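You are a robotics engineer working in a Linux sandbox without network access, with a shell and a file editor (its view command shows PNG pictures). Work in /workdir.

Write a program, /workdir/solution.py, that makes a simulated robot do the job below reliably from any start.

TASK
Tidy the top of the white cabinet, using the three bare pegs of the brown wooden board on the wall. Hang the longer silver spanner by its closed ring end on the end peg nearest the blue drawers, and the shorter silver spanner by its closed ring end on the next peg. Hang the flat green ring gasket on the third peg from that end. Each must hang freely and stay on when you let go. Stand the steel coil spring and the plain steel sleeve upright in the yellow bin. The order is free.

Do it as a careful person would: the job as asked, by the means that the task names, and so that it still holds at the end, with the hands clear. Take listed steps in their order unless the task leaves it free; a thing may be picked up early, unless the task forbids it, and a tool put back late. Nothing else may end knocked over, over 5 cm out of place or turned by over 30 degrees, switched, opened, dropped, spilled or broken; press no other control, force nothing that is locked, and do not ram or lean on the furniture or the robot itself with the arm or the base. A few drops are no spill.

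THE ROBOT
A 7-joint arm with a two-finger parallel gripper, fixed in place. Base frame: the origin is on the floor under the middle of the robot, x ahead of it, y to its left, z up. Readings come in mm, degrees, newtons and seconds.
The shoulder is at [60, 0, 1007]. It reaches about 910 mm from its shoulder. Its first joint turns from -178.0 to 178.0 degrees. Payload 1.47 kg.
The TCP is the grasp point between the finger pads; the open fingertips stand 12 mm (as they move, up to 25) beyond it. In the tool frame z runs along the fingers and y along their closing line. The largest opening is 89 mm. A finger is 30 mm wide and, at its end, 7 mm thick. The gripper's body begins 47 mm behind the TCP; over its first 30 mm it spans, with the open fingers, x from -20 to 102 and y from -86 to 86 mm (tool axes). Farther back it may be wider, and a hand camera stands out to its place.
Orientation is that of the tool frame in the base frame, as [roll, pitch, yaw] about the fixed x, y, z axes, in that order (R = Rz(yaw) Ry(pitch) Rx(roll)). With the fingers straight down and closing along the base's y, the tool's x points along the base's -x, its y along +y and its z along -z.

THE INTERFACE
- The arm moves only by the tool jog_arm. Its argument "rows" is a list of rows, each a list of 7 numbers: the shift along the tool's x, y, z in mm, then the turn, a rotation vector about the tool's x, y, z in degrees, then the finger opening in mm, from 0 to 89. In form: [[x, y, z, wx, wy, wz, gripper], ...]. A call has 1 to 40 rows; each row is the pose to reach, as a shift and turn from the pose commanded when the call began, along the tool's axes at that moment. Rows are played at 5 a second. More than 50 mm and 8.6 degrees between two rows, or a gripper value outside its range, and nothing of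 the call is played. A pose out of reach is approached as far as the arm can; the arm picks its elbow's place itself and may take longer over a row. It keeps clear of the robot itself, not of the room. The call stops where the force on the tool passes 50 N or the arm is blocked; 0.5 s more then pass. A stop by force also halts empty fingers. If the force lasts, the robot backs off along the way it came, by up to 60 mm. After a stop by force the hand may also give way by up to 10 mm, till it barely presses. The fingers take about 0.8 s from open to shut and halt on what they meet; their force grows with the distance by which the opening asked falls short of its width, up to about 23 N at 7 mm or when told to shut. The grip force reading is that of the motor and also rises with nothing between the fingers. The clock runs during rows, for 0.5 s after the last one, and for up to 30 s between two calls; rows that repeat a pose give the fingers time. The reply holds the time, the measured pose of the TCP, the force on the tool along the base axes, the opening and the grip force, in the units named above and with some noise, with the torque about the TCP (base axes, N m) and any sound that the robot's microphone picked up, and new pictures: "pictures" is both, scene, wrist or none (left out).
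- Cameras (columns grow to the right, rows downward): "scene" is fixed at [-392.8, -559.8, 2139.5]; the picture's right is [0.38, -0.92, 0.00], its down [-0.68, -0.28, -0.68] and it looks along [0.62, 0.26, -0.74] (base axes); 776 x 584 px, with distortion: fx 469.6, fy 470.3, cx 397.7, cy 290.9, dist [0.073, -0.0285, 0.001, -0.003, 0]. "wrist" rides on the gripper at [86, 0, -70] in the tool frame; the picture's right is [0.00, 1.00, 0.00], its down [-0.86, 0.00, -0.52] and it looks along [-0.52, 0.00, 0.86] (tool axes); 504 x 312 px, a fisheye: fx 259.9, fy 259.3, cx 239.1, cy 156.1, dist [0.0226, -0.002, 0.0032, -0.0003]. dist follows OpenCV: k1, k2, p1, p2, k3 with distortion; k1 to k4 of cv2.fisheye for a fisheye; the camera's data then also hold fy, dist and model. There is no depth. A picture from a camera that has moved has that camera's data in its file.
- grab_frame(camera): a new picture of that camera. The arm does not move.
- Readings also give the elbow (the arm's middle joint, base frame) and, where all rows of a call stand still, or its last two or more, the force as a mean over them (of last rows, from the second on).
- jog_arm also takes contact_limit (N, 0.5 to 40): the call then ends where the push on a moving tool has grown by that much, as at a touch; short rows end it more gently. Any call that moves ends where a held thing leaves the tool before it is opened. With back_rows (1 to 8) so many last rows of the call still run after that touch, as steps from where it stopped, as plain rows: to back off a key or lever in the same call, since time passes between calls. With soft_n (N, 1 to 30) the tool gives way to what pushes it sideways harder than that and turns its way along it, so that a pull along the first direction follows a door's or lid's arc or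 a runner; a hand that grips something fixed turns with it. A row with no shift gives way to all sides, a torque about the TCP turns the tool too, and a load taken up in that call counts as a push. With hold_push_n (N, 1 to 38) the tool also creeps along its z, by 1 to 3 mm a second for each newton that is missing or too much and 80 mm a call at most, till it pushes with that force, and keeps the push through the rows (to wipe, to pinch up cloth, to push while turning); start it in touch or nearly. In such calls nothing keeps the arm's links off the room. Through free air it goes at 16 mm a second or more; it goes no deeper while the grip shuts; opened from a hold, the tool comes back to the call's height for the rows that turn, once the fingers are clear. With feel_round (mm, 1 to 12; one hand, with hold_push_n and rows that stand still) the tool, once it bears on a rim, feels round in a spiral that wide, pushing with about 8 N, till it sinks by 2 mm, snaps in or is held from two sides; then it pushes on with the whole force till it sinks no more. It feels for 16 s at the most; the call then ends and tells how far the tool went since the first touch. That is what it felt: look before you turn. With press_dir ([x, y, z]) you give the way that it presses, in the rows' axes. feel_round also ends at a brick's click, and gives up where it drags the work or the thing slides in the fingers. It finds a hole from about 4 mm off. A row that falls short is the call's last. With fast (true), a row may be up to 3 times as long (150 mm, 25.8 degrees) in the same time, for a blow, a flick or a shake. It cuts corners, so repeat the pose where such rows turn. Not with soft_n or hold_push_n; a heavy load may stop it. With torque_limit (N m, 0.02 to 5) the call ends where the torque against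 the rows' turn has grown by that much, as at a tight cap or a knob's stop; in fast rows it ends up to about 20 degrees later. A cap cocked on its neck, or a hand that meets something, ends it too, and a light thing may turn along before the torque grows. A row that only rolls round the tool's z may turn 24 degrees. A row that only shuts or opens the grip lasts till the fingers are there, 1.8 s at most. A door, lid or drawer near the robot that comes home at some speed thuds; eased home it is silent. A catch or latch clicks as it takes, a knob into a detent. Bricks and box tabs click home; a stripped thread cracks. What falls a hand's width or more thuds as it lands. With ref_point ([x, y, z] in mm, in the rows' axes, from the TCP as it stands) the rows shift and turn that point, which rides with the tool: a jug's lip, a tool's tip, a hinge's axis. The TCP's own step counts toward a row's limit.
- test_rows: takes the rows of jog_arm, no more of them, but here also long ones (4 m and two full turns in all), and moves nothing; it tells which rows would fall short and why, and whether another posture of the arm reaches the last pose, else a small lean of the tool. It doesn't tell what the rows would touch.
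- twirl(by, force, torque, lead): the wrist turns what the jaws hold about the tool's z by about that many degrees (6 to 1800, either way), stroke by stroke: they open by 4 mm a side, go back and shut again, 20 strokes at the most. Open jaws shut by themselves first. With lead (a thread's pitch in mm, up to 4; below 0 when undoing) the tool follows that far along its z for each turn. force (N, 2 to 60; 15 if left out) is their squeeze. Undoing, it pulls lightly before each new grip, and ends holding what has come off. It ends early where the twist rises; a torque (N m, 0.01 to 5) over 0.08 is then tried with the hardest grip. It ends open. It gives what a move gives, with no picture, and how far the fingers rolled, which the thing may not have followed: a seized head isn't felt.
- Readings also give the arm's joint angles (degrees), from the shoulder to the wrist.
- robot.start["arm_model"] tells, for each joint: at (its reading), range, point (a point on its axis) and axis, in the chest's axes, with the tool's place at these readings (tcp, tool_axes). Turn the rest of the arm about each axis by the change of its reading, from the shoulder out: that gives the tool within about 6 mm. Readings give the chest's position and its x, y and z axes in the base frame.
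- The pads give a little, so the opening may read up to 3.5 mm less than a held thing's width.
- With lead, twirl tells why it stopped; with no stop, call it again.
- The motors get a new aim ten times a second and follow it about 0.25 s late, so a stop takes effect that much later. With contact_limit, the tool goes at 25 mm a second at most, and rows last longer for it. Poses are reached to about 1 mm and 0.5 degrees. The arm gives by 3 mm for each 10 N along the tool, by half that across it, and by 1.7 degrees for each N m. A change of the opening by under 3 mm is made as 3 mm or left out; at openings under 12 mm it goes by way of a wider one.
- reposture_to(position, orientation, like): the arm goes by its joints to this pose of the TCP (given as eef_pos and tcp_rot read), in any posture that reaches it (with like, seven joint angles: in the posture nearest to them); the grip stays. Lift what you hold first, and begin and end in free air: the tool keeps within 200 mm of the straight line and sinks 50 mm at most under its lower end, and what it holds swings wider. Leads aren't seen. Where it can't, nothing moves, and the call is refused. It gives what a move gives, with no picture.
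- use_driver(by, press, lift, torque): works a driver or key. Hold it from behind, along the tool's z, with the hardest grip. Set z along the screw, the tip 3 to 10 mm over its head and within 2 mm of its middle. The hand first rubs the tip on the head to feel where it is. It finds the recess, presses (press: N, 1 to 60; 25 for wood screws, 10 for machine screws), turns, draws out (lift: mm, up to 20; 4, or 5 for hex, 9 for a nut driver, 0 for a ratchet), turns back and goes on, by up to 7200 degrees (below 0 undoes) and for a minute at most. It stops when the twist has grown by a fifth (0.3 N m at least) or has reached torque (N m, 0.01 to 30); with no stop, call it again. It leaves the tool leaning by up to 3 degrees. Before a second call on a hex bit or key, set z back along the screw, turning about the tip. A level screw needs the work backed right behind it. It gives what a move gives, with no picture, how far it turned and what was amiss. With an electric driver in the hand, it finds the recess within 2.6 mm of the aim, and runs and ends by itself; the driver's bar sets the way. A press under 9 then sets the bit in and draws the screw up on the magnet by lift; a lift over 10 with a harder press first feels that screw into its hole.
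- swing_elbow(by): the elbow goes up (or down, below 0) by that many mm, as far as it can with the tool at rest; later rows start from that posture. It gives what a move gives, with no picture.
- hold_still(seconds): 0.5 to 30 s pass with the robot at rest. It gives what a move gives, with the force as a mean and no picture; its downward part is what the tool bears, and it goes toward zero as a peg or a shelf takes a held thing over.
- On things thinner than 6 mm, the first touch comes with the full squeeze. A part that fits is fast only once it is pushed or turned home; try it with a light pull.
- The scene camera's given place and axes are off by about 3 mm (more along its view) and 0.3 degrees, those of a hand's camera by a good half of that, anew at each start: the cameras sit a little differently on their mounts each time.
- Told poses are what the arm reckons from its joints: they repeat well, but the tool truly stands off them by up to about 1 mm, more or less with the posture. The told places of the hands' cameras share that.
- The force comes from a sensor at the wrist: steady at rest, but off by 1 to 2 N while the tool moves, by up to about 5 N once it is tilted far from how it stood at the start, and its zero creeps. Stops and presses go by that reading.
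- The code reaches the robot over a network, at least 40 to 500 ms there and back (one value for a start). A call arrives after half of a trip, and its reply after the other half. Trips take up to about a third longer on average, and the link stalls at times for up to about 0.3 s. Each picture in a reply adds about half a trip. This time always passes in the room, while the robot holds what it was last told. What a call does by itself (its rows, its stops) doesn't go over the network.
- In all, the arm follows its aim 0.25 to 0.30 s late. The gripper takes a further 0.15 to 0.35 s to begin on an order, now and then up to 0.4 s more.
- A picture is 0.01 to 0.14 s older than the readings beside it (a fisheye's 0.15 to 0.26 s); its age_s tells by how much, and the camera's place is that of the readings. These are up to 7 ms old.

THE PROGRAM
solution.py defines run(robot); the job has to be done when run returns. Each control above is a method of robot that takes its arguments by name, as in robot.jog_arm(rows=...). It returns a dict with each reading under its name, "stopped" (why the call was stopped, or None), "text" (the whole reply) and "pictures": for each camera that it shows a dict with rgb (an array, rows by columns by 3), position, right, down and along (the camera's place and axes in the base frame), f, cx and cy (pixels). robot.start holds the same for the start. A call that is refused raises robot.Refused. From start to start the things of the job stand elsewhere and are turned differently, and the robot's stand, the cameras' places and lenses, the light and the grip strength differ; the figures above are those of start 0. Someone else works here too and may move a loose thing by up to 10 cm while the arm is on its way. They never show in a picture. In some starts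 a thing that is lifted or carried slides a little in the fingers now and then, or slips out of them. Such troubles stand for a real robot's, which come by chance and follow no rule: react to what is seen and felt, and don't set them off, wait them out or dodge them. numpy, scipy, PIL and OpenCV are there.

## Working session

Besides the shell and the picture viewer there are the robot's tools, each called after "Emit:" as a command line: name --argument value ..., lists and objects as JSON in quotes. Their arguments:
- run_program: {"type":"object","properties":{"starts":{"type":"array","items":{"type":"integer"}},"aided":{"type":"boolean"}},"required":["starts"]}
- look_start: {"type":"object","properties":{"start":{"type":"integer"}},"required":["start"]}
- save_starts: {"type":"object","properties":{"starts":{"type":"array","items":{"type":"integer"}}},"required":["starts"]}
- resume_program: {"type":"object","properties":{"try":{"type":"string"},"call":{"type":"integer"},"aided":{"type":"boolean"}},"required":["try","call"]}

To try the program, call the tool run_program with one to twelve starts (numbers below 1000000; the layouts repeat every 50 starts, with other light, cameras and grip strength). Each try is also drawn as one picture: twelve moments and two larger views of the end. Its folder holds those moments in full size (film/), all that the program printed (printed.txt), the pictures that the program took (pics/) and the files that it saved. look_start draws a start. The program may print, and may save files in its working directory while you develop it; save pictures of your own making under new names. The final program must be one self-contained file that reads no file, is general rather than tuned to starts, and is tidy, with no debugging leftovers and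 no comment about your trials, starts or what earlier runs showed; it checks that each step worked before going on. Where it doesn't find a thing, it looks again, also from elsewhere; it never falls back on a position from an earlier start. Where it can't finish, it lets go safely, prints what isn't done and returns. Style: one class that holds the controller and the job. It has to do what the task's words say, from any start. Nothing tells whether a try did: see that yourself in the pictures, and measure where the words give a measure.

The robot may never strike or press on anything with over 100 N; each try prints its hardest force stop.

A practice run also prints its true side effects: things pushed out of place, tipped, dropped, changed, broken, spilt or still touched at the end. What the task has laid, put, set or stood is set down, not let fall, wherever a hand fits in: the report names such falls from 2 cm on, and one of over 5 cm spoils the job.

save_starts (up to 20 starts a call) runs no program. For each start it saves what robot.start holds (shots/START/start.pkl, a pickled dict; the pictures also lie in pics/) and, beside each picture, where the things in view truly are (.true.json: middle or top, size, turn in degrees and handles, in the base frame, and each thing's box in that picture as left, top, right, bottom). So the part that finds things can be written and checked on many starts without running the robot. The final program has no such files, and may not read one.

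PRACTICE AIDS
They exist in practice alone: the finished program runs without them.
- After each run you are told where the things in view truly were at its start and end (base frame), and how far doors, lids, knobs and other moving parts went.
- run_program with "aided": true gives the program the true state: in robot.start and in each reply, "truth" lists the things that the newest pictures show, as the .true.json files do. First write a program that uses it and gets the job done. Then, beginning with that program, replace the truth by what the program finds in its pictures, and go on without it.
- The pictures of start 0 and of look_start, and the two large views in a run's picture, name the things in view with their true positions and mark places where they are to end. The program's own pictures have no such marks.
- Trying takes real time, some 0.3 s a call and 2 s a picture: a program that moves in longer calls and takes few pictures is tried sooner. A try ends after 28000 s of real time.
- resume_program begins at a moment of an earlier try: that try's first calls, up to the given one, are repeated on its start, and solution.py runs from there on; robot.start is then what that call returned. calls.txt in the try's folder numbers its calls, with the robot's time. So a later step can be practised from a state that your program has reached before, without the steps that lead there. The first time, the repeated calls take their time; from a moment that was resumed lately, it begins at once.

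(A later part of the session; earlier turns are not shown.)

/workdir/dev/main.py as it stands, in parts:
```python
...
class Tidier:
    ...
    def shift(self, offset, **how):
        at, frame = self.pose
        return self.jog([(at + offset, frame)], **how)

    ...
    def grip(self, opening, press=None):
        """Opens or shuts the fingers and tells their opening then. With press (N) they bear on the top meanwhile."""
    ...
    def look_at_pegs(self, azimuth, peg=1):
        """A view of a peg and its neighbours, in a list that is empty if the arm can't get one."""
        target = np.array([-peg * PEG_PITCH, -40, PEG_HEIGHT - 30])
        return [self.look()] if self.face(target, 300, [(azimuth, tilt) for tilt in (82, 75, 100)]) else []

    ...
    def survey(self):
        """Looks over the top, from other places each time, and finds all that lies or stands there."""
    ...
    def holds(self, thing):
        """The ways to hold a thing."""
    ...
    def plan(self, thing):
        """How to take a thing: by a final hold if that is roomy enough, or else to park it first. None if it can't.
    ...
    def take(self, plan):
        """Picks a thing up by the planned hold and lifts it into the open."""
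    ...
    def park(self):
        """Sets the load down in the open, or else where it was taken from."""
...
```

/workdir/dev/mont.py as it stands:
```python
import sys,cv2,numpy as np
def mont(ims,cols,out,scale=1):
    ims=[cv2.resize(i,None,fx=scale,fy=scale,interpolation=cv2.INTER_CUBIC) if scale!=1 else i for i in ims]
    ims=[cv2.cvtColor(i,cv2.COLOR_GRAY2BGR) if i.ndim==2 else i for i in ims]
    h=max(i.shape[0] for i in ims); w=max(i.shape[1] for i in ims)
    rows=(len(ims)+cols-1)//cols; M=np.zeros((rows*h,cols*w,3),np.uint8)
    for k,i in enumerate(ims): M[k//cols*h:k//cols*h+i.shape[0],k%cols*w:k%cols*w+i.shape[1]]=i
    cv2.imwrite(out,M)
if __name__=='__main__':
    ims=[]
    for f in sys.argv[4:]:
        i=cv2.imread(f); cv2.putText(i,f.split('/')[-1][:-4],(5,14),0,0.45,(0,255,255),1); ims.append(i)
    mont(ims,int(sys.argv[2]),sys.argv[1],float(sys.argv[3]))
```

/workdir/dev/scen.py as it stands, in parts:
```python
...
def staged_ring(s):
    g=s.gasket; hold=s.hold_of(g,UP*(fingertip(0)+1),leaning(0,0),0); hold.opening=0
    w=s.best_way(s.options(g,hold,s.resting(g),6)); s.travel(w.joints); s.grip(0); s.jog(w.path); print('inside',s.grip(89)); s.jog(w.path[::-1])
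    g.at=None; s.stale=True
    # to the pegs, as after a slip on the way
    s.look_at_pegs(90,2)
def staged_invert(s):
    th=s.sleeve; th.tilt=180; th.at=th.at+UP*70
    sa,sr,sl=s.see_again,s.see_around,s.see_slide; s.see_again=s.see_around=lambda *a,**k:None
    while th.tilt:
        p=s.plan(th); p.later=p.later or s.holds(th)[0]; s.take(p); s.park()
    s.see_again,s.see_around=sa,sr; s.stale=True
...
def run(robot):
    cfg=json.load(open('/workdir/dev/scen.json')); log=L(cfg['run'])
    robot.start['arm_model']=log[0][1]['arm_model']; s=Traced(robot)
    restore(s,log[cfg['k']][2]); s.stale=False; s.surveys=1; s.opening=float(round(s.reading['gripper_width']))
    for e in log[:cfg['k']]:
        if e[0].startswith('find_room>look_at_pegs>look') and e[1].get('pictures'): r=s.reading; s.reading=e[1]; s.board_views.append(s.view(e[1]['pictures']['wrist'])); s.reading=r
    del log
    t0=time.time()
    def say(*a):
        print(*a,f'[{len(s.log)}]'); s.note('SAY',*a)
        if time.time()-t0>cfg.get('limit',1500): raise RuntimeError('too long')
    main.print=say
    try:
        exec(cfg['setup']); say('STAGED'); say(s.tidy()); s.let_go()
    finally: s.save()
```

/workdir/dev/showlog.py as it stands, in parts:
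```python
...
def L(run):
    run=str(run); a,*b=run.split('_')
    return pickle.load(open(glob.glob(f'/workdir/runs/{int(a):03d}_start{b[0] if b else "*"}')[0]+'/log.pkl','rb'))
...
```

```bash
cd /workdir; cat runs/025_start75/calls.log | cut -c1-250; ls runs/025_start75 runs/025_start75/pics
```

```text
PLAN sleeve tilt 105f LYING cost 12 merit 15 park
1 take>travel>get_to>sweep>sweep rep 0 t 66.5 at [  49.8 -685.1 1051.4] q [  8  -6 -33 117 -48  72 -38] F [0.4, 1.7, 0.5] w 39.2   real 12.1
2 take>travel>get_to>sweep>sweep>sweep rep 0 t 68.5 at [  79.8 -674.5 1048.9] q [  7   0 -29 119 -63  71  25] F [0.2, 1.8, 0.2] w 39.2   real 3.6
3 take>travel>get_to>sweep>sweep>sweep rep 0 t 70.6 at [ 110.8 -647.  1027.9] q [-20   6   2 120 -78  70  88] F [-0.4, 2.3, 0.2] w 39.2   real 3.8
4 take>travel>get_to>sweep rep 0 t 72.2 at [ 148.5 -576.  1047.5] q [-16  12   3 113 -86  70 122] F [-0.5, 2.2, -0.3] w 39.2   real 2.3
5 take>grip jog 4 t 74.0 at [ 148.5 -576.2 1047.5] q [-16  12   3 113 -86  70 122] F [-0.3, 2.3, -0.3] w 60.1   real 3.9
6 take>go_in>jog jog 21 t 82.6 at [ 275.9 -698.5 1000. ] q [-31  29  -3  96 -96  52 123] F [-0.3, 2.1, -0.1] w 60.1   real 15.7
7 take>go_in>jog jog 8 t 86.1 at [ 312.1 -734.9  957.1] q [-34  38  -5  88 -99  49 126] F [-0.5, 2.3, -0.4] w 60.1   real 6.6
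8 take>jog jog 1 t 87.1 at [ 312.7 -734.4  948. ] q [ -34   39   -5   88 -100   48  127] F [-0.2, 2.0, -0.1] w 60.1   real 1.8
9 take>grip jog 4 t 89.1 at [ 312.8 -734.2  948.2] q [ -34   39   -5   88 -100   49  127] F [-0.8, 2.1, -0.2] w 42.9   real 4.8
10 take>back_out>jog jog 29 t 95.5 at [ 148.1 -577.  1047.9] q [-17  11   4 114 -86  70 122] F [-0.1, 2.4, -3.9] w 42.9   real 16.7
11 park>set_down>travel>get_to>sweep rep 0 t 99.1 at [-132.2 -618.3 1037.9] q [ -5 -44 -25 141  -9  73 133] F [0.3, 0.0, -3.7] w 42.9   real 9.5
12 park>set_down>go_in>jog jog 6 t 101.9 at [-131.8 -617.7  988.4] q [ -6 -43 -26 148  -9  65 131] F [0.3, 0.1, -3.3] w 42.9   real 7.9
13 park>set_down>jog jog 33 t 106.8 at [-132.  -618.1  942. ] q [ -6 -41 -29 155 -11  56 130] F [-0.1, 0.4, -2.1] w 42.9 stopped in row 22: the force on the tool changed by as much as was asked; the commanded pose now lies on the row's line, as far a
14 park>set_down>grip jog 4 t 108.7 at [-132.  -618.1  941.9] q [ -6 -41 -29 155 -11  56 130] F [0.0, -0.1, -0.1] w 60.5   real 6.9
15 park>set_down>back_out>jog jog 11 t 111.5 at [-132.  -617.9 1037.6] q [ -6 -43 -24 141  -8  73 132] F [0.3, 0.0, 0.1] w 60.5   real 10.8
PLAN sleeve tilt 56 LYING cost 1 merit 19 park
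16 take>travel>get_to>sweep>sweep rep 0 t 116.9 at [-126.  -613.1 1038. ] q [ -9 -24 -11 127 -14  88  49] F [0.4, 0.3, 0.6] w 60.5   real 18.9
17 take>travel>get_to>sweep>sweep rep 0 t 119.4 at [-119.5 -584.8 1033.7] q [ -7  -5  -3 114 -21 103 -33] F [0.3, 0.8, 1.2] w 60.5   real 9.0
18 take>grip jog 4 t 120.8 at [-119.5 -584.6 1033.7] q [ -7  -5  -3 114 -21 103 -33] F [0.5, 1.0, 1.1] w 60.5   real 4.4
19 take>go_in>jog jog 6 t 123.6 at [-120.3 -585.5  983.8] q [ -8  -4  -3 120 -21  95 -32] F [0.5, 0.9, 1.2] w 60.5   real 8.7
20 take>go_in>jog jog 5 t 126.0 at [-120.1 -585.   943.7] q [ -8  -1  -3 124 -21  89 -29] F [0.4, 0.8, 1.3] w 60.5   real 6.3
21 take>jog jog 1 t 127.1 at [-120.1 -585.1  934.1] q [ -8   0  -3 125 -21  88 -29] F [0.5, 0.7, 1.1] w 60.5   real 2.6
22 take>grip jog 4 t 128.9 at [-119.8 -585.4  934. ] q [ -8   0  -3 125 -21  88 -29] F [0.6, 0.9, 1.1] w 49.9   real 3.5
23 take>grip jog 4 t 130.7 at [-119.8 -585.4  934. ] q [ -8   0  -3 125 -21  88 -29] F [0.6, 0.8, 1.2] w 60.5   real 6.6
runs/025_start75:
calls.log
calls.txt
film
film.png
log.pkl
pics
printed.txt
solution.py

runs/025_start75/pics:
039_wrist.json
039_wrist.png
```

```bash
cd /workdir; sed -n 28,60p runs/025_start75/calls.txt | cut -c1-150; cat dev/showlog.py | head -20; cat dev/data.py | head -40
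```

```text
28 55.7 s reposture_to
29 58.2 s jog_arm
30 59.2 s hold_still
31 59.3 s grab_frame
32 66.5 s reposture_to
33 68.5 s reposture_to
34 70.6 s reposture_to
35 72.2 s reposture_to
36 74.0 s jog_arm
37 82.6 s jog_arm
38 86.1 s jog_arm
39 87.1 s jog_arm
40 89.1 s jog_arm
41 95.5 s jog_arm
42 99.1 s reposture_to
43 101.9 s jog_arm
44 106.8 s jog_arm
45 108.7 s jog_arm
46 111.5 s jog_arm
47 116.9 s reposture_to
48 119.4 s reposture_to
49 120.8 s jog_arm
50 123.6 s jog_arm
51 126.0 s jog_arm
52 127.1 s jog_arm
53 128.9 s jog_arm
54 130.7 s jog_arm
import sys,pickle,cv2; sys.path.insert(0,'/workdir/dev')
from mont import mont
import glob
def L(run):
    run=str(run); a,*b=run.split('_')
    return pickle.load(open(glob.glob(f'/workdir/runs/{int(a):03d}_start{b[0] if b else "*"}')[0]+'/log.pkl','rb'))
if __name__=='__main__':
    log=L(sys.argv[1]); lo,hi=int(sys.argv[2]),int(sys.argv[3]); pat=sys.argv[4] if len(sys.argv)>4 else ''
    ims=[]
    for k,(tag,r,st) in enumerate(log):
        if lo<=k<=hi and 'wrist' in r.get('pictures',{}) and pat in tag:
            im=r['pictures']['wrist']['rgb'][...,::-1].copy(); cv2.putText(im,f'{k} {tag[:30]}',(5,305),0,0.45,(0,255,255),1); ims.append(im)
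    mont(ims,3 if len(ims)<13 else 4,'/tmp/m.png',1)
import sys,glob,pickle; sys.path.insert(0,'/workdir/dev')
from off import *
from lib import room_of
from mont import mont
def runs(*nums): return [d for n in nums for d in sorted(glob.glob(f'/workdir/runs/{n:03d}_start*'),key=lambda d:int(d.split('start')[1]))]
def load(d):
    log=pickle.load(open(d+'/log.pkl','rb')); t=Tidier(Record(start=log[0][1])); set_room(t,*room_of(log[0][1]['truth'])); return t,log
def truths(t,r): return {k:true_pose(t,k,x) for k,n in NAMES.items() for x in r.get('truth',[]) if x['name']==n}
def getview(t,entry,cam='wrist',load=None):
    t.reading=entry[1]; t.load=load; return t.view(entry[1]['pictures'][cam])
def draw(t,view,outline,at,axes,s=2,im=None,col=(0,0,255),gain=1):
    if im is None:
        im=cv2.resize(np.clip(view.rgb[...,::-1]*float(gain),0,255).astype(np.uint8),None,fx=s,fy=s,interpolation=cv2.INTER_CUBIC)
        m=cv2.resize((view.depth<1e5).astype(np.uint8),None,fx=s,fy=s,interpolation=cv2.INTER_NEAREST)
        cv2.drawContours(im,cv2.findContours(m,cv2.RETR_LIST,cv2.CHAIN_APPROX_SIMPLE)[0],-1,(255,128,0),1)
    eye,cam=t.camera(view)
    if axes is None: axes=UP
    if axes.ndim==1: axes=aim(axes,at-eye+1e-6)
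    for look,sm in outline:
        P=at+sm[:,0]@axes.T; ok=(((P-eye)*(sm[:,2]@axes.T)).sum(1)<=0)&(((P-eye)*(sm[:,3]@axes.T)).sum(1)>=0)
        u,v=pixels(view,(P[ok]-eye)@cam)
        for a,b in zip(u,v):
            if abs(a)<2000 and abs(b)<2000: cv2.circle(im,(int(((a+.5)*s-.5)*16),int(((b+.5)*s-.5)*16)),16,col,-1,cv2.LINE_AA,4)
    return im
def restore(t,st):
    t.base_at,t.base_axes,t.mount,t.clutter=st['base_at'],st['base_axes'],st['mount'],st['clutter']; by={x.name:x for x in t.things+[t.bin]}
    for k,(a,y) in st['things'].items(): by[k].at,by[k].yaw=a,y
    for k,v in st.get('tilts',{}).items(): by[k].tilt=v; by[k].done=st['done'][k]
    return by
def pics(log,cam='wrist'): return [(i,e) for i,e in enumerate(log) if i and cam in e[1].get('pictures',{})]
def rectified(t,v,at,axes,xr,yr,z,s=5):
    xs=np.arange(*xr,1/s); ys=np.arange(*yr,1/s); P=np.stack(np.meshgrid(xs,ys,[z]),-1)[:,:,0]@axes.T+at; eye,cam=t.camera(v)
    u,w=pixels(v,(P-eye)@cam); return cv2.remap(v.rgb[...,::-1].copy(),u.astype(np.float32),w.astype(np.float32),cv2.INTER_CUBIC)
```

```bash
cd /workdir; python - <<'E'
import re,json
p='dev/scen.py'; s=open(p).read()
s=s.replace("th=s.sleeve; th.tilt=180; th.at=th.at+UP*70\n","th=s.sleeve\n    if not th.tilt: th.tilt=180; th.at=th.at+UP*70\n")
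s=s.replace("p=s.plan(th); p.later=p.later or s.holds(th)[0]; s.take(p); s.park()","p=s.plan(th); p.later=p.later or s.holds(th)[0]; p.hold.width+=3.5*(th.tilt<170); s.take(p); s.park()")
s=s.replace("    for e in log[:cfg['k']]:","    if 'views' in cfg: log=L(cfg['views'])\n    robot.start['arm_model']=log[0][1]['arm_model']\n    for e in log[:30]:")
open(p,'w').write(s)
json.dump({"run":"25_75","k":15,"views":"22_75","setup":"s.long.misses=s.short.misses=s.spring.misses=99; main.MOST_VAIN_SURVEYS=1; staged_invert(s); s.survey(); staged_ring(s)"},open('dev/scen.json','w'))
E
grep -n "arm_model" dev/scen.py; python - <<'E'
import sys; sys.path.insert(0,'/workdir/dev')
from showlog import L
l=L('25_75'); print(l[0][1].keys(), l[15][0], l[15][2]['tilts'])
E
```

```text
31:    robot.start['arm_model']=log[0][1]['arm_model']; s=Traced(robot)
34:    robot.start['arm_model']=log[0][1]['arm_model']
dict_keys(['stopped', 'text', 'time', 'eef_pos', 'tcp_rot', 'force', 'wrist_torque', 'gripper_width', 'finger_force', 'joint angles', 'elbow', 'chest position', 'chest axes', 'taken', 'truth', 'pictures', 'arm_model']) park>set_down>back_out>jog {'longer spanner': 0, 'shorter spanner': 0, 'ring gasket': 0, 'sleeve': 93.7, 'coil spring': 0}
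```

Emit:
resume_program --try "025_start75" --call 46 --aided true

```text
start 75: the program ran to its end; ended at 422 s after 166 calls; force stops 0; side effects: none; picture: runs/026_start75/film.png
truly, at the start (base frame, mm): twenty-two millimeter ring spanner middle [437.0, -319.0, 903.0], turned -43.0 degrees; seal ring board sixth peg top [827.0, 155.0, 1404.0], turned -135.0 degrees; fourteen millimeter ring spanner middle [325.0, -353.0, 903.0], turned -45.0 degrees; seal ring board fifth peg top [735.0, 247.0, 1404.0], turned -135.0 degrees; ring gasket middle [209.0, -424.0, 901.0], turned 4.0 degrees; seal ring board fourth peg top [643.0, 339.0, 1404.0], turned -135.0 degrees; seal spring middle [445.0, -564.0, 925.0], turned 121.0 degrees; yellow parts bin middle [276.0, -670.0, 935.0], turned -91.0 degrees; sleeve for shrinking middle [555.0, -571.0, 935.0], turned -42.0 degrees; o-ring middle [552.0, 432.0, 1379.0], turned 135.0 degrees; o-ring middle [563.0, 443.0, 1379.0], turned 135.0 degrees; o-ring drawer bank number thirty-one drawer middle [616.0, -350.0, 1251.0], slid to 0.0 (shut 0.0, open 158.0)
truly, at the end (base frame, mm): twenty-two millimeter ring spanner middle [437.0, -319.0, 903.0], turned -43.0 degrees; seal ring board sixth peg top [827.0, 155.0, 1404.0], turned -135.0 degrees; fourteen millimeter ring spanner middle [325.0, -353.0, 903.0], turned -45.0 degrees; seal ring board fifth peg top [735.0, 247.0, 1404.0], turned -135.0 degrees; ring gasket middle [641.0, 336.0, 1370.0], turned 134.0 degrees; seal ring board fourth peg top [643.0, 339.0, 1404.0], turned -135.0 degrees; seal spring middle [445.0, -564.0, 925.0], turned 121.0 degrees; yellow parts bin middle [276.0, -670.0, 935.0], turned -91.0 degrees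; sleeve for shrinking middle [218.0, -669.0, 939.0], turned 42.0 degrees; stubby screwdriver middle [-37.0, -599.0, 916.0], turned -135.0 degrees; o-ring drawer bank number thirty-four drawer middle [287.0, -679.0, 1251.0], slid to 0.0 (shut 0.0, open 158.0); o-ring drawer bank number thirty-five drawer middle [177.0, -789.0, 1251.0], slid to 0.0 (shut 0.0, open 158.0); packing foam middle [184.0, -849.0, 913.0]; seal parts cabinet carbon rings drawer middle [190.0, -473.0, 794.0], slid to 0.0 (shut 0.0, open 396.0); o-ring drawer bank number twenty-eight drawer middle [287.0, -679.0, 1346.0], slid to 0.0 (shut 0.0, open 158.0); o-ring drawer bank number thirty-three drawer middle [396.0, -570.0, 1251.0], slid to 0.0 (shut 0.0, open 158.0)
truly, parts that move: o-ring drawer bank number thirty-one drawer slides from 0 (shut) to 158 (open) mm: 0 at the start, 0 to 0 on the way, 0 at the end; o-ring drawer bank number thirty-two drawer slides from 0 (shut) to 158 (open) mm: 0 at the start, 0 to 0 on the way, 0 at the end; seal parts cabinet carbon rings drawer slides from 0 (shut) to 396 (open) mm: 0 at the start, 0 to 0 on the way, 0 at the end; o-ring drawer bank number thirty-three drawer slides from 0 (shut) to 158 (open) mm: 0 at the start, 0 to 0 on the way, 0 at the end; o-ring drawer bank number twenty-six drawer slides from 0 (shut) to 158 (open) mm: 0 at the start, 0 to 0 on the way, 0 at the end; o-ring drawer bank number twenty-five drawer slides from 0 (shut) to 158 (open) mm: 0 at the start, 0 to 0 on the way, 0 at the end; o-ring drawer bank number twenty-seven drawer slides from 0 (shut) to 158 (open) mm: 0 at the start, 0 to 0 on the way, 0 at the end; o-ring drawer bank number nineteen drawer slides from 0 (shut) to 158 (open) mm: 0 at the start, 0 to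 0 on the way, 0 at the end
inside 88.9
STAGED [43]
Setback: the longer spanner is out of the hand's reach. [167]
False [167]
```

```bash
cd /workdir; grep -E "locate|fit|slide|SAY|PLAN|TRUTH|REFUSED|grip|stopped" runs/026_start75/calls.log | cut -c1-220 | head -120
```

```text
PLAN sleeve tilt 56 LYING cost 1 merit 19 park
3 take>grip jog 4 t 121.3 at [-119.7 -585.4 1033.8] q [ -8  -5  -2 114 -21 103 -34] F [0.3, 0.9, 1.0] w 60.5   real 1.9
7 take>grip jog 4 t 129.5 at [-120.2 -584.8  933.9] q [ -8   0  -2 125 -21  88 -29] F [0.6, 0.1, 1.0] w 49.9   real 1.5
14 park>set_down>jog jog 29 t 148.4 at [-109.2 -992.   956.8] q [-129  -29   50  151  134   12 -114] F [0.0, 1.9, -3.0] w 49.5 stopped in row 20: the force on the tool changed by as much as was asked; the commanded pose 
15 park>set_down>grip jog 4 t 150.3 at [-108.9 -992.3  956.8] q [-130  -29   50  151  134   12 -114] F [0.0, 1.7, -0.3] w 60.5   real 4.1
   locate survey>search bin 5 0.60 [  191.9 -1014.3   900. ] -136 err [0.4 0.3 0. ] -0.1
   locate survey>search gasket 5 0.62 [ -29.5 -886.   900. ] 0 err [-2.5 -0.5  0. ]
   locate survey>search long 5 0.55 [ -64.7 -654.9  900. ] -178 err [-1.3 -0.6  0. ] 0.2
   locate survey>search short 5 0.60 [ -79.6 -753.4  900. ] -180 err [-0.6 -0.1  0. ] -0.1
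   locate survey>search sleeve 5 0.35 [  -80.  -1022.8   900. ] 0 tilt 0/180 err [-0. -5.  0.]
   locate survey>search sleeve 5 0.51 [  -81.2 -1018.5   970. ] 0 tilt 180/180 err [-1.3 -0.8  0. ] -4
   locate survey>search spring 5 0.43 [ 237.5 -817.5  900. ] 0 tilt 0/0 err [-1.3 -0.2  0. ]
34 grip jog 4 t 183.6 at [ -29.3 -886.  1025. ] q [-77  -6   6 114   1  72 -26] F [0.7, 0.2, 0.4] w 0.0   real 6.6
36 grip jog 4 t 187.4 at [ -29.6 -885.6  925.6] q [-75  -2   4 126   0  56 -26] F [0.3, -0.1, 0.5] w 88.9   real 4.3
SAY STAGED
43 open_hand>grip jog 4 t 196.4 at [-259.9 -215.2 1463.9] q [ 24 -23  -4 100  49  32 -49] F [-0.6, -1.4, -0.9] w 88.9   real 2.9
   locate survey>search bin 5 0.63 [  192.6 -1013.9   900. ] -136 err [1.  0.8 0. ] -0.2
   locate survey>search gasket 5 0.63 [ -30.2 -886.   900. ] 0 err [-1.8 -0.5  0. ]
   locate survey>search long 5 0.61 [ -64.5 -654.6  900. ] -178 err [-1.  -0.2  0. ] -0.0
   locate survey>search short 5 0.63 [ -79.6 -753.9  900. ] -180 err [-0.6 -0.6  0. ] -0.0
   locate survey>search sleeve 5 0.36 [  -82.  -1023.5   900. ] 0 tilt 0/180 err [-2.  -5.7  0. ]
   locate survey>search sleeve 5 0.52 [  -81.5 -1018.2   970. ] 0 tilt 180/180 err [-1.5 -0.5  0. ] -4
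   locate survey>search spring 5 0.43 [ 237.8 -817.2  900. ] 0 tilt 0/0 err [-1.1  0.2  0. ]
PLAN ring gasket tilt 0  cost 0 merit 37 
62 take>grip jog 4 t 231.4 at [ -30.6 -927.7 1023.6] q [-79  -2   3 110   0  72 -31] F [0.7, 0.1, 0.5] w 44.0   real 3.4
   locate take>see_around>see_again gasket 1 0.63 [ -29.1 -885.6  900. ] 0 err [-0.7 -0.1  0. ]
   locate take>see_around bin 1 0.14 [  172.6 -1036.4   900. ] -170 err [-19.  -21.7   0. ] -34.4
   locate take>see_around spring 1 0.00 [ 237.8 -817.2  900. ] 0 tilt 0/0 err [-1.1  0.2  0. ]
   locate take>go_in>see_around>see_again gasket 1 0.63 [ -29.7 -885.4  900. ] 0 err [-1.3  0.1  0. ]
   locate take>go_in>see_around bin 1 0.20 [  172.7 -1042.2   900. ] -171 err [-18.8 -27.5   0. ] -35.1
   locate take>go_in>see_around spring 1 0.00 [ 237.8 -817.2  900. ] 0 tilt 0/0 err [-1.1  0.2  0. ]
   locate take>go_in>see_around>see_again gasket 1 0.60 [ -29.9 -885.6  900. ] 0 err [-1.4 -0.1  0. ]
   locate take>go_in>see_around bin 1 0.01 [  78.3 -962.8  900. ] -194 err [-113.2   51.9    0. ] -57.6
   locate take>go_in>see_around spring 1 0.00 [ 237.8 -817.2  900. ] 0 tilt 0/0 err [-1.1  0.2  0. ]
72 take>jog jog 5 t 244.1 at [ -30.  -926.9  923.6] q [-78   2   2 122   0  56 -30] F [0.7, 0.1, 1.1] w 44.0 stopped in row 5: the force on the tool changed by as much as was asked; the commanded pose now lies on the row
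73 take>grip jog 8 t 246.9 at [ -29.1 -926.7  925.1] q [-77   2   2 122   0  56 -30] F [0.7, -0.9, 6.0] w 26.0   real 4.7
   fit take>see_load 0.52 [-2.1 -0.9  1.9 -0.2]
   fit hang>aim_at_peg>see_load 0.58 [-1.5 -1.1  1.8 -0.9]
   fit hang>aim_at_peg>see_load 0.57 [-1.9 -1.   1.6 -0.2]
   fit hang>aim_at_peg>see_tip 0.50 [-259.5  -85.1 1415.6]
90 hang>shift>jog jog 19 t 273.5 at [-217.8  -63.8 1370.5] q [  26    2   -2   90  112   23 -111] F [-1.6, -1.3, -0.1] w 26.0 stopped in row 10: the force on the tool changed by as much as was asked; the commanded pose n
91 hang>grip jog 4 t 275.5 at [-217.3  -63.2 1370.5] q [  26    2   -2   90  112   23 -111] F [-0.9, -1.3, -0.6] w 44.0   real 3.4
   fit hang>confirm>seen_done 0.45 [-45.1  -1.6  -5.   -3.5]
PLAN sleeve tilt 105f LYING cost 12 merit 15 park
98 take>grip jog 4 t 290.5 at [  -94.4 -1012.8  1047.7] q [-108  -28   11  153  121   36 -129] F [0.0, 2.1, -0.8] w 59.6   real 4.5
   locate take>see_around>see_again sleeve 1 0.45 [  -81.7 -1018.2   970. ] 0 tilt 180/180 err [-1.7 -0.5  0. ] -4
   locate take>see_around bin 1 0.54 [  191.2 -1015.4   900. ] -136 err [-0.4 -0.7  0. ] 0.2
   locate take>go_in>see_around>see_again sleeve 1 0.43 [  -81.9 -1018.1   970. ] 0 tilt 180/180 err [-1.9 -0.3  0. ] -4
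   locate take>go_in>see_around bin 1 0.54 [  191.  -1016.1   900. ] -136 err [-0.5 -1.4  0. ] 0.1
   locate take>go_in>see_around>see_again sleeve 1 0.40 [  -81.9 -1018.2   970. ] 0 tilt 180/180 err [-1.9 -0.5  0. ] -4
   locate take>go_in>see_around bin 1 0.50 [  191.3 -1016.1   900. ] -136 err [-0.2 -1.4  0. ] -0.1
108 take>grip jog 4 t 303.0 at [  -94.3 -1013.5   948.1] q [-110  -14   11  156  135   47 -152] F [-0.2, 2.0, -0.9] w 43.6   real 3.7
113 park>set_down>jog jog 32 t 321.9 at [ -80.9 -974.6  939.8] q [-144  -17   57  134   21   45  164] F [0.9, 0.8, -2.6] w 43.6 stopped in row 22: the force on the tool changed by as much as was asked; the commanded pose
114 park>set_down>grip jog 4 t 323.7 at [ -80.9 -974.6  939.8] q [-144  -17   57  134   21   45  164] F [1.0, 0.7, 0.2] w 60.1   real 3.9
   TRUTH moved sleeve [78.0, -480.0, 935.0] [107.0, -461.0, 924.0] tilt 94
   locate park>see_again sleeve 1 0.49 [-102.  -961.9  926. ] -38 tilt 94/94 err [-1.5  0.5 -0.3] -1
PLAN sleeve tilt 65 LYING cost 0 merit 15 park
120 take>grip jog 4 t 337.4 at [ -57.2 -996.7 1035.6] q [-83  29  -2  66   0 114  -1] F [0.8, -0.5, 0.2] w 60.1   real 4.1
   locate take>see_around>see_again sleeve 1 0.48 [-101.1 -962.7  926. ] -38 tilt 94/94 err [-0.8 -0.5 -0.3] -1
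   locate take>see_around bin 1 0.01 [  73.7 -932.5  900. ] -172 err [-117.9   82.2    0. ] -35.7
   locate take>go_in>see_around>see_again sleeve 1 0.40 [-102.6 -964.   926. ] -37 tilt 94/94 err [-1.7 -1.  -0.3] 0
   locate take>go_in>see_around bin 1 0.02 [  81.2 -956.1  900. ] -139 err [-110.4   58.6    0. ] -2.6
   locate take>go_in>see_around>see_again sleeve 1 0.32 [-104.2 -959.6  926. ] -38 tilt 94/94 err [-3.6  2.9 -0.3] -1
   locate take>go_in>see_around bin 1 0.06 [  88.5 -940.9  900. ] -190 err [-103.    73.8    0. ] -54.5
130 take>grip jog 4 t 350.4 at [ -59.7 -994.4  934.7] q [-82  28  -3  83   0  97  -2] F [0.9, -0.5, 0.2] w 42.9   real 3.1
136 park>set_down>jog jog 31 t 367.9 at [ -69.9 -991.5  951.7] q [-144  -33   66  151  154   25 -128] F [0.5, 2.5, -3.7] w 42.9 stopped in row 23: the force on the tool changed by as much as was asked; the commanded pose
137 park>set_down>grip jog 4 t 369.8 at [ -69.7 -991.7  951.7] q [-145  -33   66  151  154   25 -128] F [0.6, 2.3, -0.3] w 60.5   real 3.8
   TRUTH moved sleeve [107.0, -461.0, 924.0] [106.0, -481.0, 935.0] tilt 0
   locate park>see_again sleeve 1 0.54 [ -61.4 -999.2  900. ] -40 tilt 0/0 err [-1.9 -0.5  0. ]
PLAN sleeve tilt 29  cost 7 merit 23 
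142 take>grip jog 4 t 381.0 at [ -66.  -995.1 1071.1] q [-83 -21  -2 132  -1  40   1] F [1.1, 1.4, 0.0] w 60.5   real 2.5
   locate take>see_around>see_again sleeve 1 0.56 [ -61.8 -999.4  900. ] -40 tilt 0/0 err [-2.3 -0.7  0. ]
   locate take>see_around bin 1 0.37 [  191.3 -1013.9   900. ] -136 err [-0.2  0.8  0. ] 0.1
   locate take>go_in>see_around>see_again sleeve 1 0.55 [ -62.1 -999.2  900. ] -40 tilt 0/0 err [-2.7 -0.5  0. ]
   locate take>go_in>see_around bin 1 0.27 [  189.3 -1014.7   900. ] -136 err [-2.2  0.   0. ] -0.1
   locate take>go_in>see_around>see_again sleeve 1 0.48 [ -61.6 -999.   900. ] -40 tilt 0/0 err [-2.1 -0.3  0. ]
   locate take>go_in>see_around bin 1 0.23 [  190.7 -1013.9   900. ] -136 err [-0.8  0.8  0. ] -0.1
152 take>grip jog 4 t 393.8 at [ -66.1 -995.   971.9] q [-82 -15  -2 144  -3  23   2] F [1.2, 1.5, 0.0] w 42.9   real 3.2
   slide true [ 1.8  0.8 -0.2] tilt 0
   slide true [ 2.4  1.2 -0.9] tilt 0
   locate stand_in_bin>set_down>watch>see_again bin 1 0.52 [  190.7 -1012.5   900. ] -136 err [-0.8  2.2  0. ] -0.1
   slide true [ 2.1  1.2 -0.1] tilt 0
   locate stand_in_bin>set_down>go_in>watch>see_again bin 1 0.38 [  191.2 -1011.5   900. ] -136 err [-0.4  3.2  0. ] 0.4
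162 stand_in_bin>set_down>jog jog 21 t 413.5 at [  145.4 -1054.4   975.9] q [-80  29  -5  84  32  53 -68] F [0.9, 1.5, -2.9] w 42.9 stopped in row 11: the force on the tool changed by as much as was asked; the commanded 
163 stand_in_bin>set_down>grip jog 4 t 415.3 at [  144.8 -1055.4   975.9] q [-80  29  -5  84  32  53 -68] F [1.2, 1.1, -0.7] w 60.5   real 2.6
   locate stand_in_bin>confirm>seen_done sleeve 1 0.53 [  152.4 -1051.8   904. ] 13 tilt 0/0 err [-0.3  0.5  0. ]
SAY Setback: the longer spanner is out of the hand's reach.
SAY False
```

View /workdir/runs/026_start75/film.png

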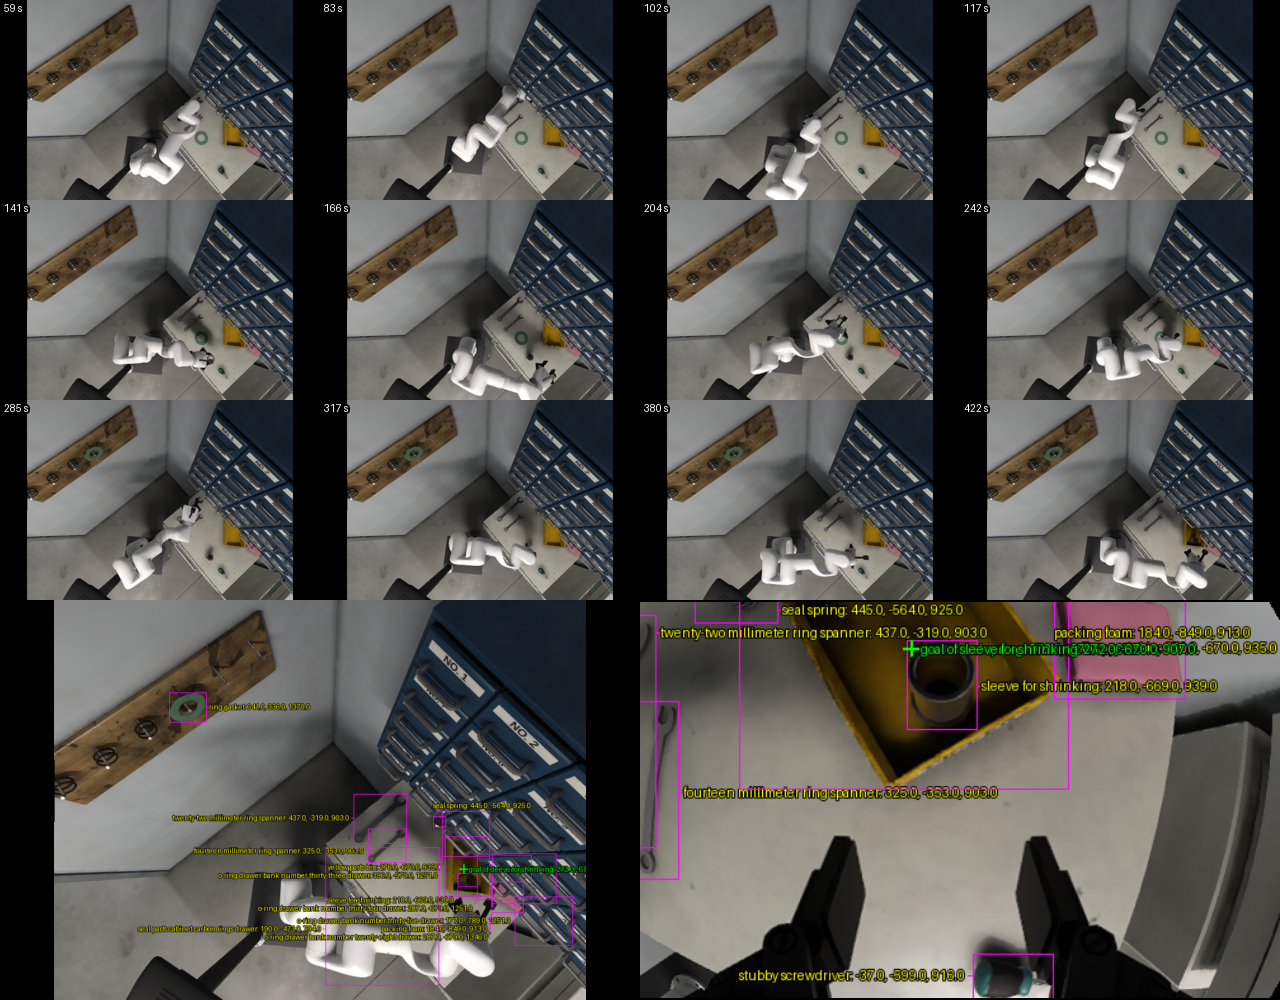

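```bash
cd /workdir; sed -n 78,84p runs/026_start75/calls.txt; python - <<'E'
import json
json.dump({"run":"26_75","k":35,"views":"22_75","setup":"s.long.misses=s.short.misses=s.spring.misses=s.sleeve.misses=99; s.sleeve.left_at=s.sleeve.at; main.MOST_VAIN_SURVEYS=1; s.opening=0.; print('inside',s.grip(89,press=6)); s.shift(UP*100); s.opening=0.; s.opening=89.; s.gasket.at=None; s.stale=True; s.look_at_pegs(90,2)"},open('dev/scen.json','w'))
E
```

```text
78 168.8 s grab_frame
79 181.4 s reposture_to
80 183.6 s jog_arm
81 185.0 s jog_arm
82 187.4 s jog_arm
83 189.0 s jog_arm
84 190.7 s reposture_to
```

Emit:
resume_program --try "026_start75" --call 81 --aided true

```text
start 75: the program ran to its end; ended at 307 s after 59 calls; force stops 0; side effects: shrink sleeve tipped; picture: runs/027_start75/film.png
truly, at the start (base frame, mm): twenty-two millimeter ring spanner middle [437.0, -319.0, 903.0], turned -43.0 degrees; seal ring board sixth peg top [827.0, 155.0, 1404.0], turned -135.0 degrees; fourteen millimeter ring spanner middle [325.0, -353.0, 903.0], turned -45.0 degrees; seal ring board fifth peg top [735.0, 247.0, 1404.0], turned -135.0 degrees; ring gasket middle [209.0, -424.0, 901.0], turned 4.0 degrees; seal ring board fourth peg top [643.0, 339.0, 1404.0], turned -135.0 degrees; seal spring middle [445.0, -564.0, 925.0], turned 121.0 degrees; yellow parts bin middle [276.0, -670.0, 935.0], turned -91.0 degrees; sleeve for shrinking middle [555.0, -571.0, 935.0], turned -42.0 degrees; o-ring middle [552.0, 432.0, 1379.0], turned 135.0 degrees; o-ring middle [563.0, 443.0, 1379.0], turned 135.0 degrees; o-ring drawer bank number thirty-one drawer middle [616.0, -350.0, 1251.0], slid to 0.0 (shut 0.0, open 158.0)
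truly, at the end (base frame, mm): twenty-two millimeter ring spanner middle [437.0, -319.0, 903.0], turned -43.0 degrees; seal ring board sixth peg top [827.0, 155.0, 1404.0], turned -135.0 degrees; fourteen millimeter ring spanner middle [325.0, -353.0, 903.0], turned -45.0 degrees; seal ring board fifth peg top [735.0, 247.0, 1404.0], turned -135.0 degrees; ring gasket middle [641.0, 337.0, 1370.0], turned 134.0 degrees; seal ring board fourth peg top [643.0, 339.0, 1404.0], turned -135.0 degrees; seal spring middle [445.0, -564.0, 925.0], turned 121.0 degrees; yellow parts bin middle [276.0, -670.0, 935.0], turned -91.0 degrees; sleeve for shrinking middle [78.0, -480.0, 935.0], turned -131.0 degrees; o-ring middle [552.0, 432.0, 1379.0], turned 135.0 degrees; o-ring middle [563.0, 443.0, 1379.0], turned 135.0 degrees; o-ring middle [460.0, 523.0, 1379.0], turned 135.0 degrees; o-ring middle [471.0, 535.0, 1379.0], turned 135.0 degrees
truly, parts that move: o-ring drawer bank number thirty-one drawer slides from 0 (shut) to 158 (open) mm: 0 at the start, 0 to 0 on the way, 0 at the end; o-ring drawer bank number thirty-two drawer slides from 0 (shut) to 158 (open) mm: 0 at the start, 0 to 0 on the way, 0 at the end; seal parts cabinet carbon rings drawer slides from 0 (shut) to 396 (open) mm: 0 at the start, 0 to 0 on the way, 0 at the end; o-ring drawer bank number thirty-three drawer slides from 0 (shut) to 158 (open) mm: 0 at the start, 0 to 0 on the way, 0 at the end; o-ring drawer bank number thirty-four drawer slides from 0 (shut) to 158 (open) mm: 0 at the start, 0 to 0 on the way, 0 at the end; o-ring drawer bank number twenty-seven drawer slides from 0 (shut) to 158 (open) mm: 0 at the start, 0 to 0 on the way, 0 at the end; seal parts cabinet o-rings drawer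 slides from 0 (shut) to 396 (open) mm: 0 at the start, 0 to 0 on the way, 0 at the end; o-ring drawer bank number twenty-six drawer slides from 0 (shut) to 158 (open) mm: 0 at the start, 0 to 0 on the way, 0 at the end
inside 88.9
STAGED [8]
Setback: the longer spanner is out of the hand's reach. [60]
False [60]
```

```bash
cd /workdir; grep -nE "SAY|PLAN|open_hand|grip" runs/022_start26/calls.log | cut -c1-170 | head -40
```

```text
27:PLAN longer spanner tilt 0  cost 0 merit 32 
30:29 take>grip jog 4 t 70.1 at [ -33.  -653.7 1024.5] q [-131  -25   72  112   25   77  158] F [0.3, 0.0, 0.0] w 38.8   real 1.4
44:40 take>grip jog 8 t 88.4 at [ -29.8 -653.3  925.3] q [-139  -23   86  123   27   61  158] F [-0.9, -0.6, 6.2] w 22.4   real 2.7
64:59 hang>grip jog 4 t 139.0 at [  -0.5  -65.3 1317.1] q [-35  36  53  60  41  38 -70] F [-0.3, -0.5, -0.8] w 38.8   real 3.9
68:PLAN shorter spanner tilt 0  cost 0 merit 39 
71:65 take>grip jog 4 t 149.5 at [ -48.3 -726.4 1024.7] q [-54  -7  -2 115   0  72  -5] F [0.0, 0.1, -0.2] w 32.1   real 2.5
85:76 take>grip jog 8 t 167.7 at [ -47.4 -726.5  925.3] q [-53  -2  -4 126   0  56  -6] F [-0.3, 0.8, 6.4] w 15.3   real 5.1
106:96 hang>grip jog 4 t 204.1 at [-130.4  -64.1 1330.7] q [ -2   6   8  88  90  39 -93] F [-0.3, -0.7, -0.7] w 32.3   real 2.5
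110:PLAN ring gasket tilt 0  cost 0 merit 39 
113:102 take>grip jog 4 t 214.8 at [ -35.3 -822.  1023.4] q [-55   1 -12 106   0  73 -22] F [-0.1, -0.1, -0.3] w 43.5   real 1.4
130:113 take>grip jog 8 t 234.8 at [ -10.9 -821.3  925.2] q [-54   9 -12 113   2  58 -23] F [0.8, 1.9, 6.8] w 28.8   real 3.5
139:SAY Setback: the ring gasket left the fingers.
140:122 survey>grip jog 4 t 256.8 at [ -31.9 -615.3 1290.7] q [  27  -30  -86  114   83   93 -148] F [-0.1, -0.3, -1.3] w 26.5   real 11.3
175:PLAN coil spring tilt 29  cost 4 merit 33 
178:153 take>grip jog 4 t 342.9 at [  84.8 -665.1 1038.6] q [-54  -2   6 119   0  34   0] F [-0.1, 0.2, -0.5] w 31.2   real 8.1
189:SAY Setback: the hand touched something on its way in.
191:161 survey>grip jog 4 t 364.8 at [  84.3 -665.2 1038.4] q [-52  -2   5 119   0  34   0] F [-0.2, 0.2, -0.6] w 31.2   real 7.0
231:PLAN coil spring tilt 45  cost 6 merit 29 
234:195 take>grip jog 4 t 453.7 at [  91.1 -713.7 1037.5] q [-33  -3 -22 124  48  25 -66] F [-0.1, -0.1, -0.8] w 31.6   real 10.4
245:SAY Setback: the hand touched something on its way in.
247:203 survey>grip jog 4 t 476.7 at [  91.  -713.2 1037.7] q [-33  -3 -21 124  48  25 -66] F [0.1, -0.1, -0.8] w 32.1   real 5.9
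283:PLAN coil spring tilt 35  cost 7 merit 30 
286:233 take>grip jog 4 t 549.0 at [  76.5 -664.4 1038.5] q [-48  -6   0 126   0  24   0] F [0.2, 0.2, -0.8] w 32.1   real 4.9
295:SAY Setback: the hand touched something on its way in.
297:241 survey>grip jog 4 t 573.8 at [  76.5 -664.7 1038.8] q [-46  -6  -2 126   0  25   0] F [0.2, 0.1, -0.5] w 32.1   real 11.6
331:PLAN coil spring tilt 40  cost 7 merit 30 
334:269 take>grip jog 4 t 655.5 at [  92.3 -666.6 1038.4] q [-48  -4   0 128   0  16   0] F [0.2, 0.1, -0.5] w 32.1   real 7.3
343:SAY Setback: the hand touched something on its way in.
345:277 survey>grip jog 4 t 684.2 at [  92.9 -666.3 1038.9] q [-46  -4  -1 128   0  17   0] F [0.0, 0.0, -0.6] w 32.1   real 18.9
379:PLAN sleeve tilt 50  cost 9 merit 26 
382:305 take>grip jog 4 t 756.2 at [  88.1 -766.  1068.5] q [-48  -5  -8 126  45  14 -53] F [0.1, 0.1, -0.6] w 32.1   real 8.1
397:SAY Setback: the sleeve is not seen where it was.
399:315 survey>grip jog 4 t 788.5 at [  88.2 -766.8 1068.5] q [-52  -5  -4 126  46  14 -55] F [0.1, 0.1, -0.5] w 32.1   real 14.0
434:PLAN coil spring tilt 40  cost 5 merit 32 
437:345 take>grip jog 4 t 869.6 at [  87.8 -666.1 1037.8] q [-41  -5  -7 129  -2  16   1] F [0.0, -0.1, -0.5] w 32.1   real 7.4
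446:SAY Setback: the hand touched something on its way in.
448:353 survey>grip jog 4 t 897.0 at [  88.2 -666.1 1038.8] q [-39  -5  -8 129  -2  16   1] F [0.3, 0.2, -0.4] w 32.1   real 16.5
483:PLAN coil spring tilt 40  cost 6 merit 31 
486:382 take>grip jog 4 t 980.1 at [  88.6 -668.9 1037.9] q [-54  -5   6 128   2  16  -1] F [0.3, -0.1, -0.6] w 32.1   real 10.6
499:SAY Setback: the coil spring is not seen where it was.
```

```bash
cd /workdir; sed -n 134,141p runs/022_start26/calls.log | cut -c1-260; python - <<'E'
import json
json.dump({"run":"22_26","k":121,"setup":"s.spring.misses=s.sleeve.misses=99; main.MOST_VAIN_SURVEYS=1; s.opening=0.; s.gasket.at=None; s.stale=True"},open('dev/scen.json','w'))
E
```

```text
117 hang>travel>get_to>sweep>sweep rep 0 t 243.3 at [ -71.5 -708.2 1118.5] q [ -8 -15 -63 110  34  89 -90] F [-0.3, -0.4, -0.8] w 28.8   real 5.5
118 hang>travel>get_to>sweep>sweep>sweep rep 0 t 245.0 at [ -75.7 -689.4 1164. ] q [  15  -23  -89  111   52   98 -124] F [-0.3, -0.7, -1.0] w 28.8   real 4.0
119 hang>travel>get_to>sweep>sweep>sweep>sweep rep 0 t 246.6 at [ -69.3 -695.3 1175.5] q [  28  -24 -104  111   62  104 -142] F [0.0, -0.5, -1.4] w 28.8   real 3.5
120 hang>travel>get_to>sweep>sweep>sweep>sweep rep 0 t 248.0 at [ -56.  -708.1 1173.8] q [  36  -32 -112  112   68  105 -157] F [-0.5, -0.6, -1.3] w 28.8   real 3.1
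121 hang>travel>get_to>sweep>sweep rep 0 t 249.8 at [ -33.4 -604.9 1291.1] q [  27  -29  -85  115   83   93 -148] F [4.8, 3.0, -2.3] w 0.0 the held thing left the tool; the commanded pose is now the measured one  real 3.6
SAY Setback: the ring gasket left the fingers.
122 survey>grip jog 4 t 256.8 at [ -31.9 -615.3 1290.7] q [  27  -30  -86  114   83   93 -148] F [-0.1, -0.3, -1.3] w 26.5   real 11.3
123 survey>look_down>face>get_to>sweep rep 0 t 261.6 at [ -64.5 -737.5 1174.6] q [-69 -30   2 122  20  61 -38] F [0.0, 0.3, -0.1] w 26.5   real 11.1
```

Emit:
resume_program --try "022_start26" --call 121 --aided true

```text
start 26: the program ran to its end; ended at 400 s after 75 calls; force stops 0; side effects: none; picture: runs/028_start26/film.png
truly, at the start (base frame, mm): twenty-two millimeter ring spanner middle [405.0, -363.0, 903.0], turned -45.0 degrees; seal ring board sixth peg top [827.0, 84.0, 1404.0], turned -135.0 degrees; fourteen millimeter ring spanner middle [298.0, -356.0, 903.0], turned 130.0 degrees; seal ring board fifth peg top [735.0, 176.0, 1404.0], turned -135.0 degrees; ring gasket middle [238.0, -490.0, 901.0], turned 44.0 degrees; seal spring middle [528.0, -509.0, 925.0], turned 78.0 degrees; yellow parts bin middle [155.0, -669.0, 935.0], turned 130.0 degrees; sleeve for shrinking middle [557.0, -660.0, 935.0], turned -161.0 degrees
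truly, at the end (base frame, mm): twenty-two millimeter ring spanner middle [828.0, 85.0, 1267.0], turned -91.0 degrees; seal ring board sixth peg top [827.0, 84.0, 1404.0], turned -135.0 degrees; fourteen millimeter ring spanner middle [735.0, 177.0, 1311.0], turned 131.0 degrees; seal ring board fifth peg top [735.0, 176.0, 1404.0], turned -135.0 degrees; ring gasket middle [641.0, 266.0, 1370.0], turned 131.0 degrees; seal ring board fourth peg top [643.0, 268.0, 1404.0], turned -135.0 degrees; seal spring middle [528.0, -509.0, 925.0], turned 78.0 degrees; yellow parts bin middle [155.0, -669.0, 935.0], turned 130.0 degrees; sleeve for shrinking middle [557.0, -660.0, 935.0], turned -161.0 degrees; o-ring middle [552.0, 361.0, 1379.0], turned 135.0 degrees; o-ring middle [563.0, 372.0, 1379.0], turned 135.0 degrees; o-ring middle [460.0, 453.0, 1379.0], turned 135.0 degrees; o-ring middle [471.0, 464.0, 1379.0], turned 135.0 degrees; o-ring middle [368.0, 545.0, 1379.0], turned 135.0 degrees; o-ring middle [379.0, 556.0, 1379.0], turned 135.0 degrees
truly, parts that move: o-ring drawer bank number thirty-one drawer slides from 0 (shut) to 158 (open) mm: 0 at the start, 0 to 0 on the way, 0 at the end; o-ring drawer bank number thirty-two drawer slides from 0 (shut) to 158 (open) mm: 0 at the start, 0 to 0 on the way, 0 at the end; o-ring drawer bank number twenty-five drawer slides from 0 (shut) to 158 (open) mm: 0 at the start, 0 to 0 on the way, 0 at the end; o-ring drawer bank number twenty-six drawer slides from 0 (shut) to 158 (open) mm: 0 at the start, 0 to 0 on the way, 0 at the end; o-ring drawer bank number thirty-three drawer slides from 0 (shut) to 158 (open) mm: 0 at the start, 0 to 0 on the way, 0 at the end; o-ring drawer bank number nineteen drawer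 slides from 0 (shut) to 158 (open) mm: 0 at the start, 0 to 0 on the way, 0 at the end; o-ring drawer bank number twenty drawer slides from 0 (shut) to 158 (open) mm: 0 at the start, 0 to 0 on the way, 0 at the end; o-ring drawer bank number twenty-seven drawer slides from 0 (shut) to 158 (open) mm: 0 at the start, 0 to 0 on the way, 0 at the end
STAGED [1]
Setback: the ring gasket left the fingers. [24]
Setback: the sleeve is out of the hand's reach. [76]
False [76]
```

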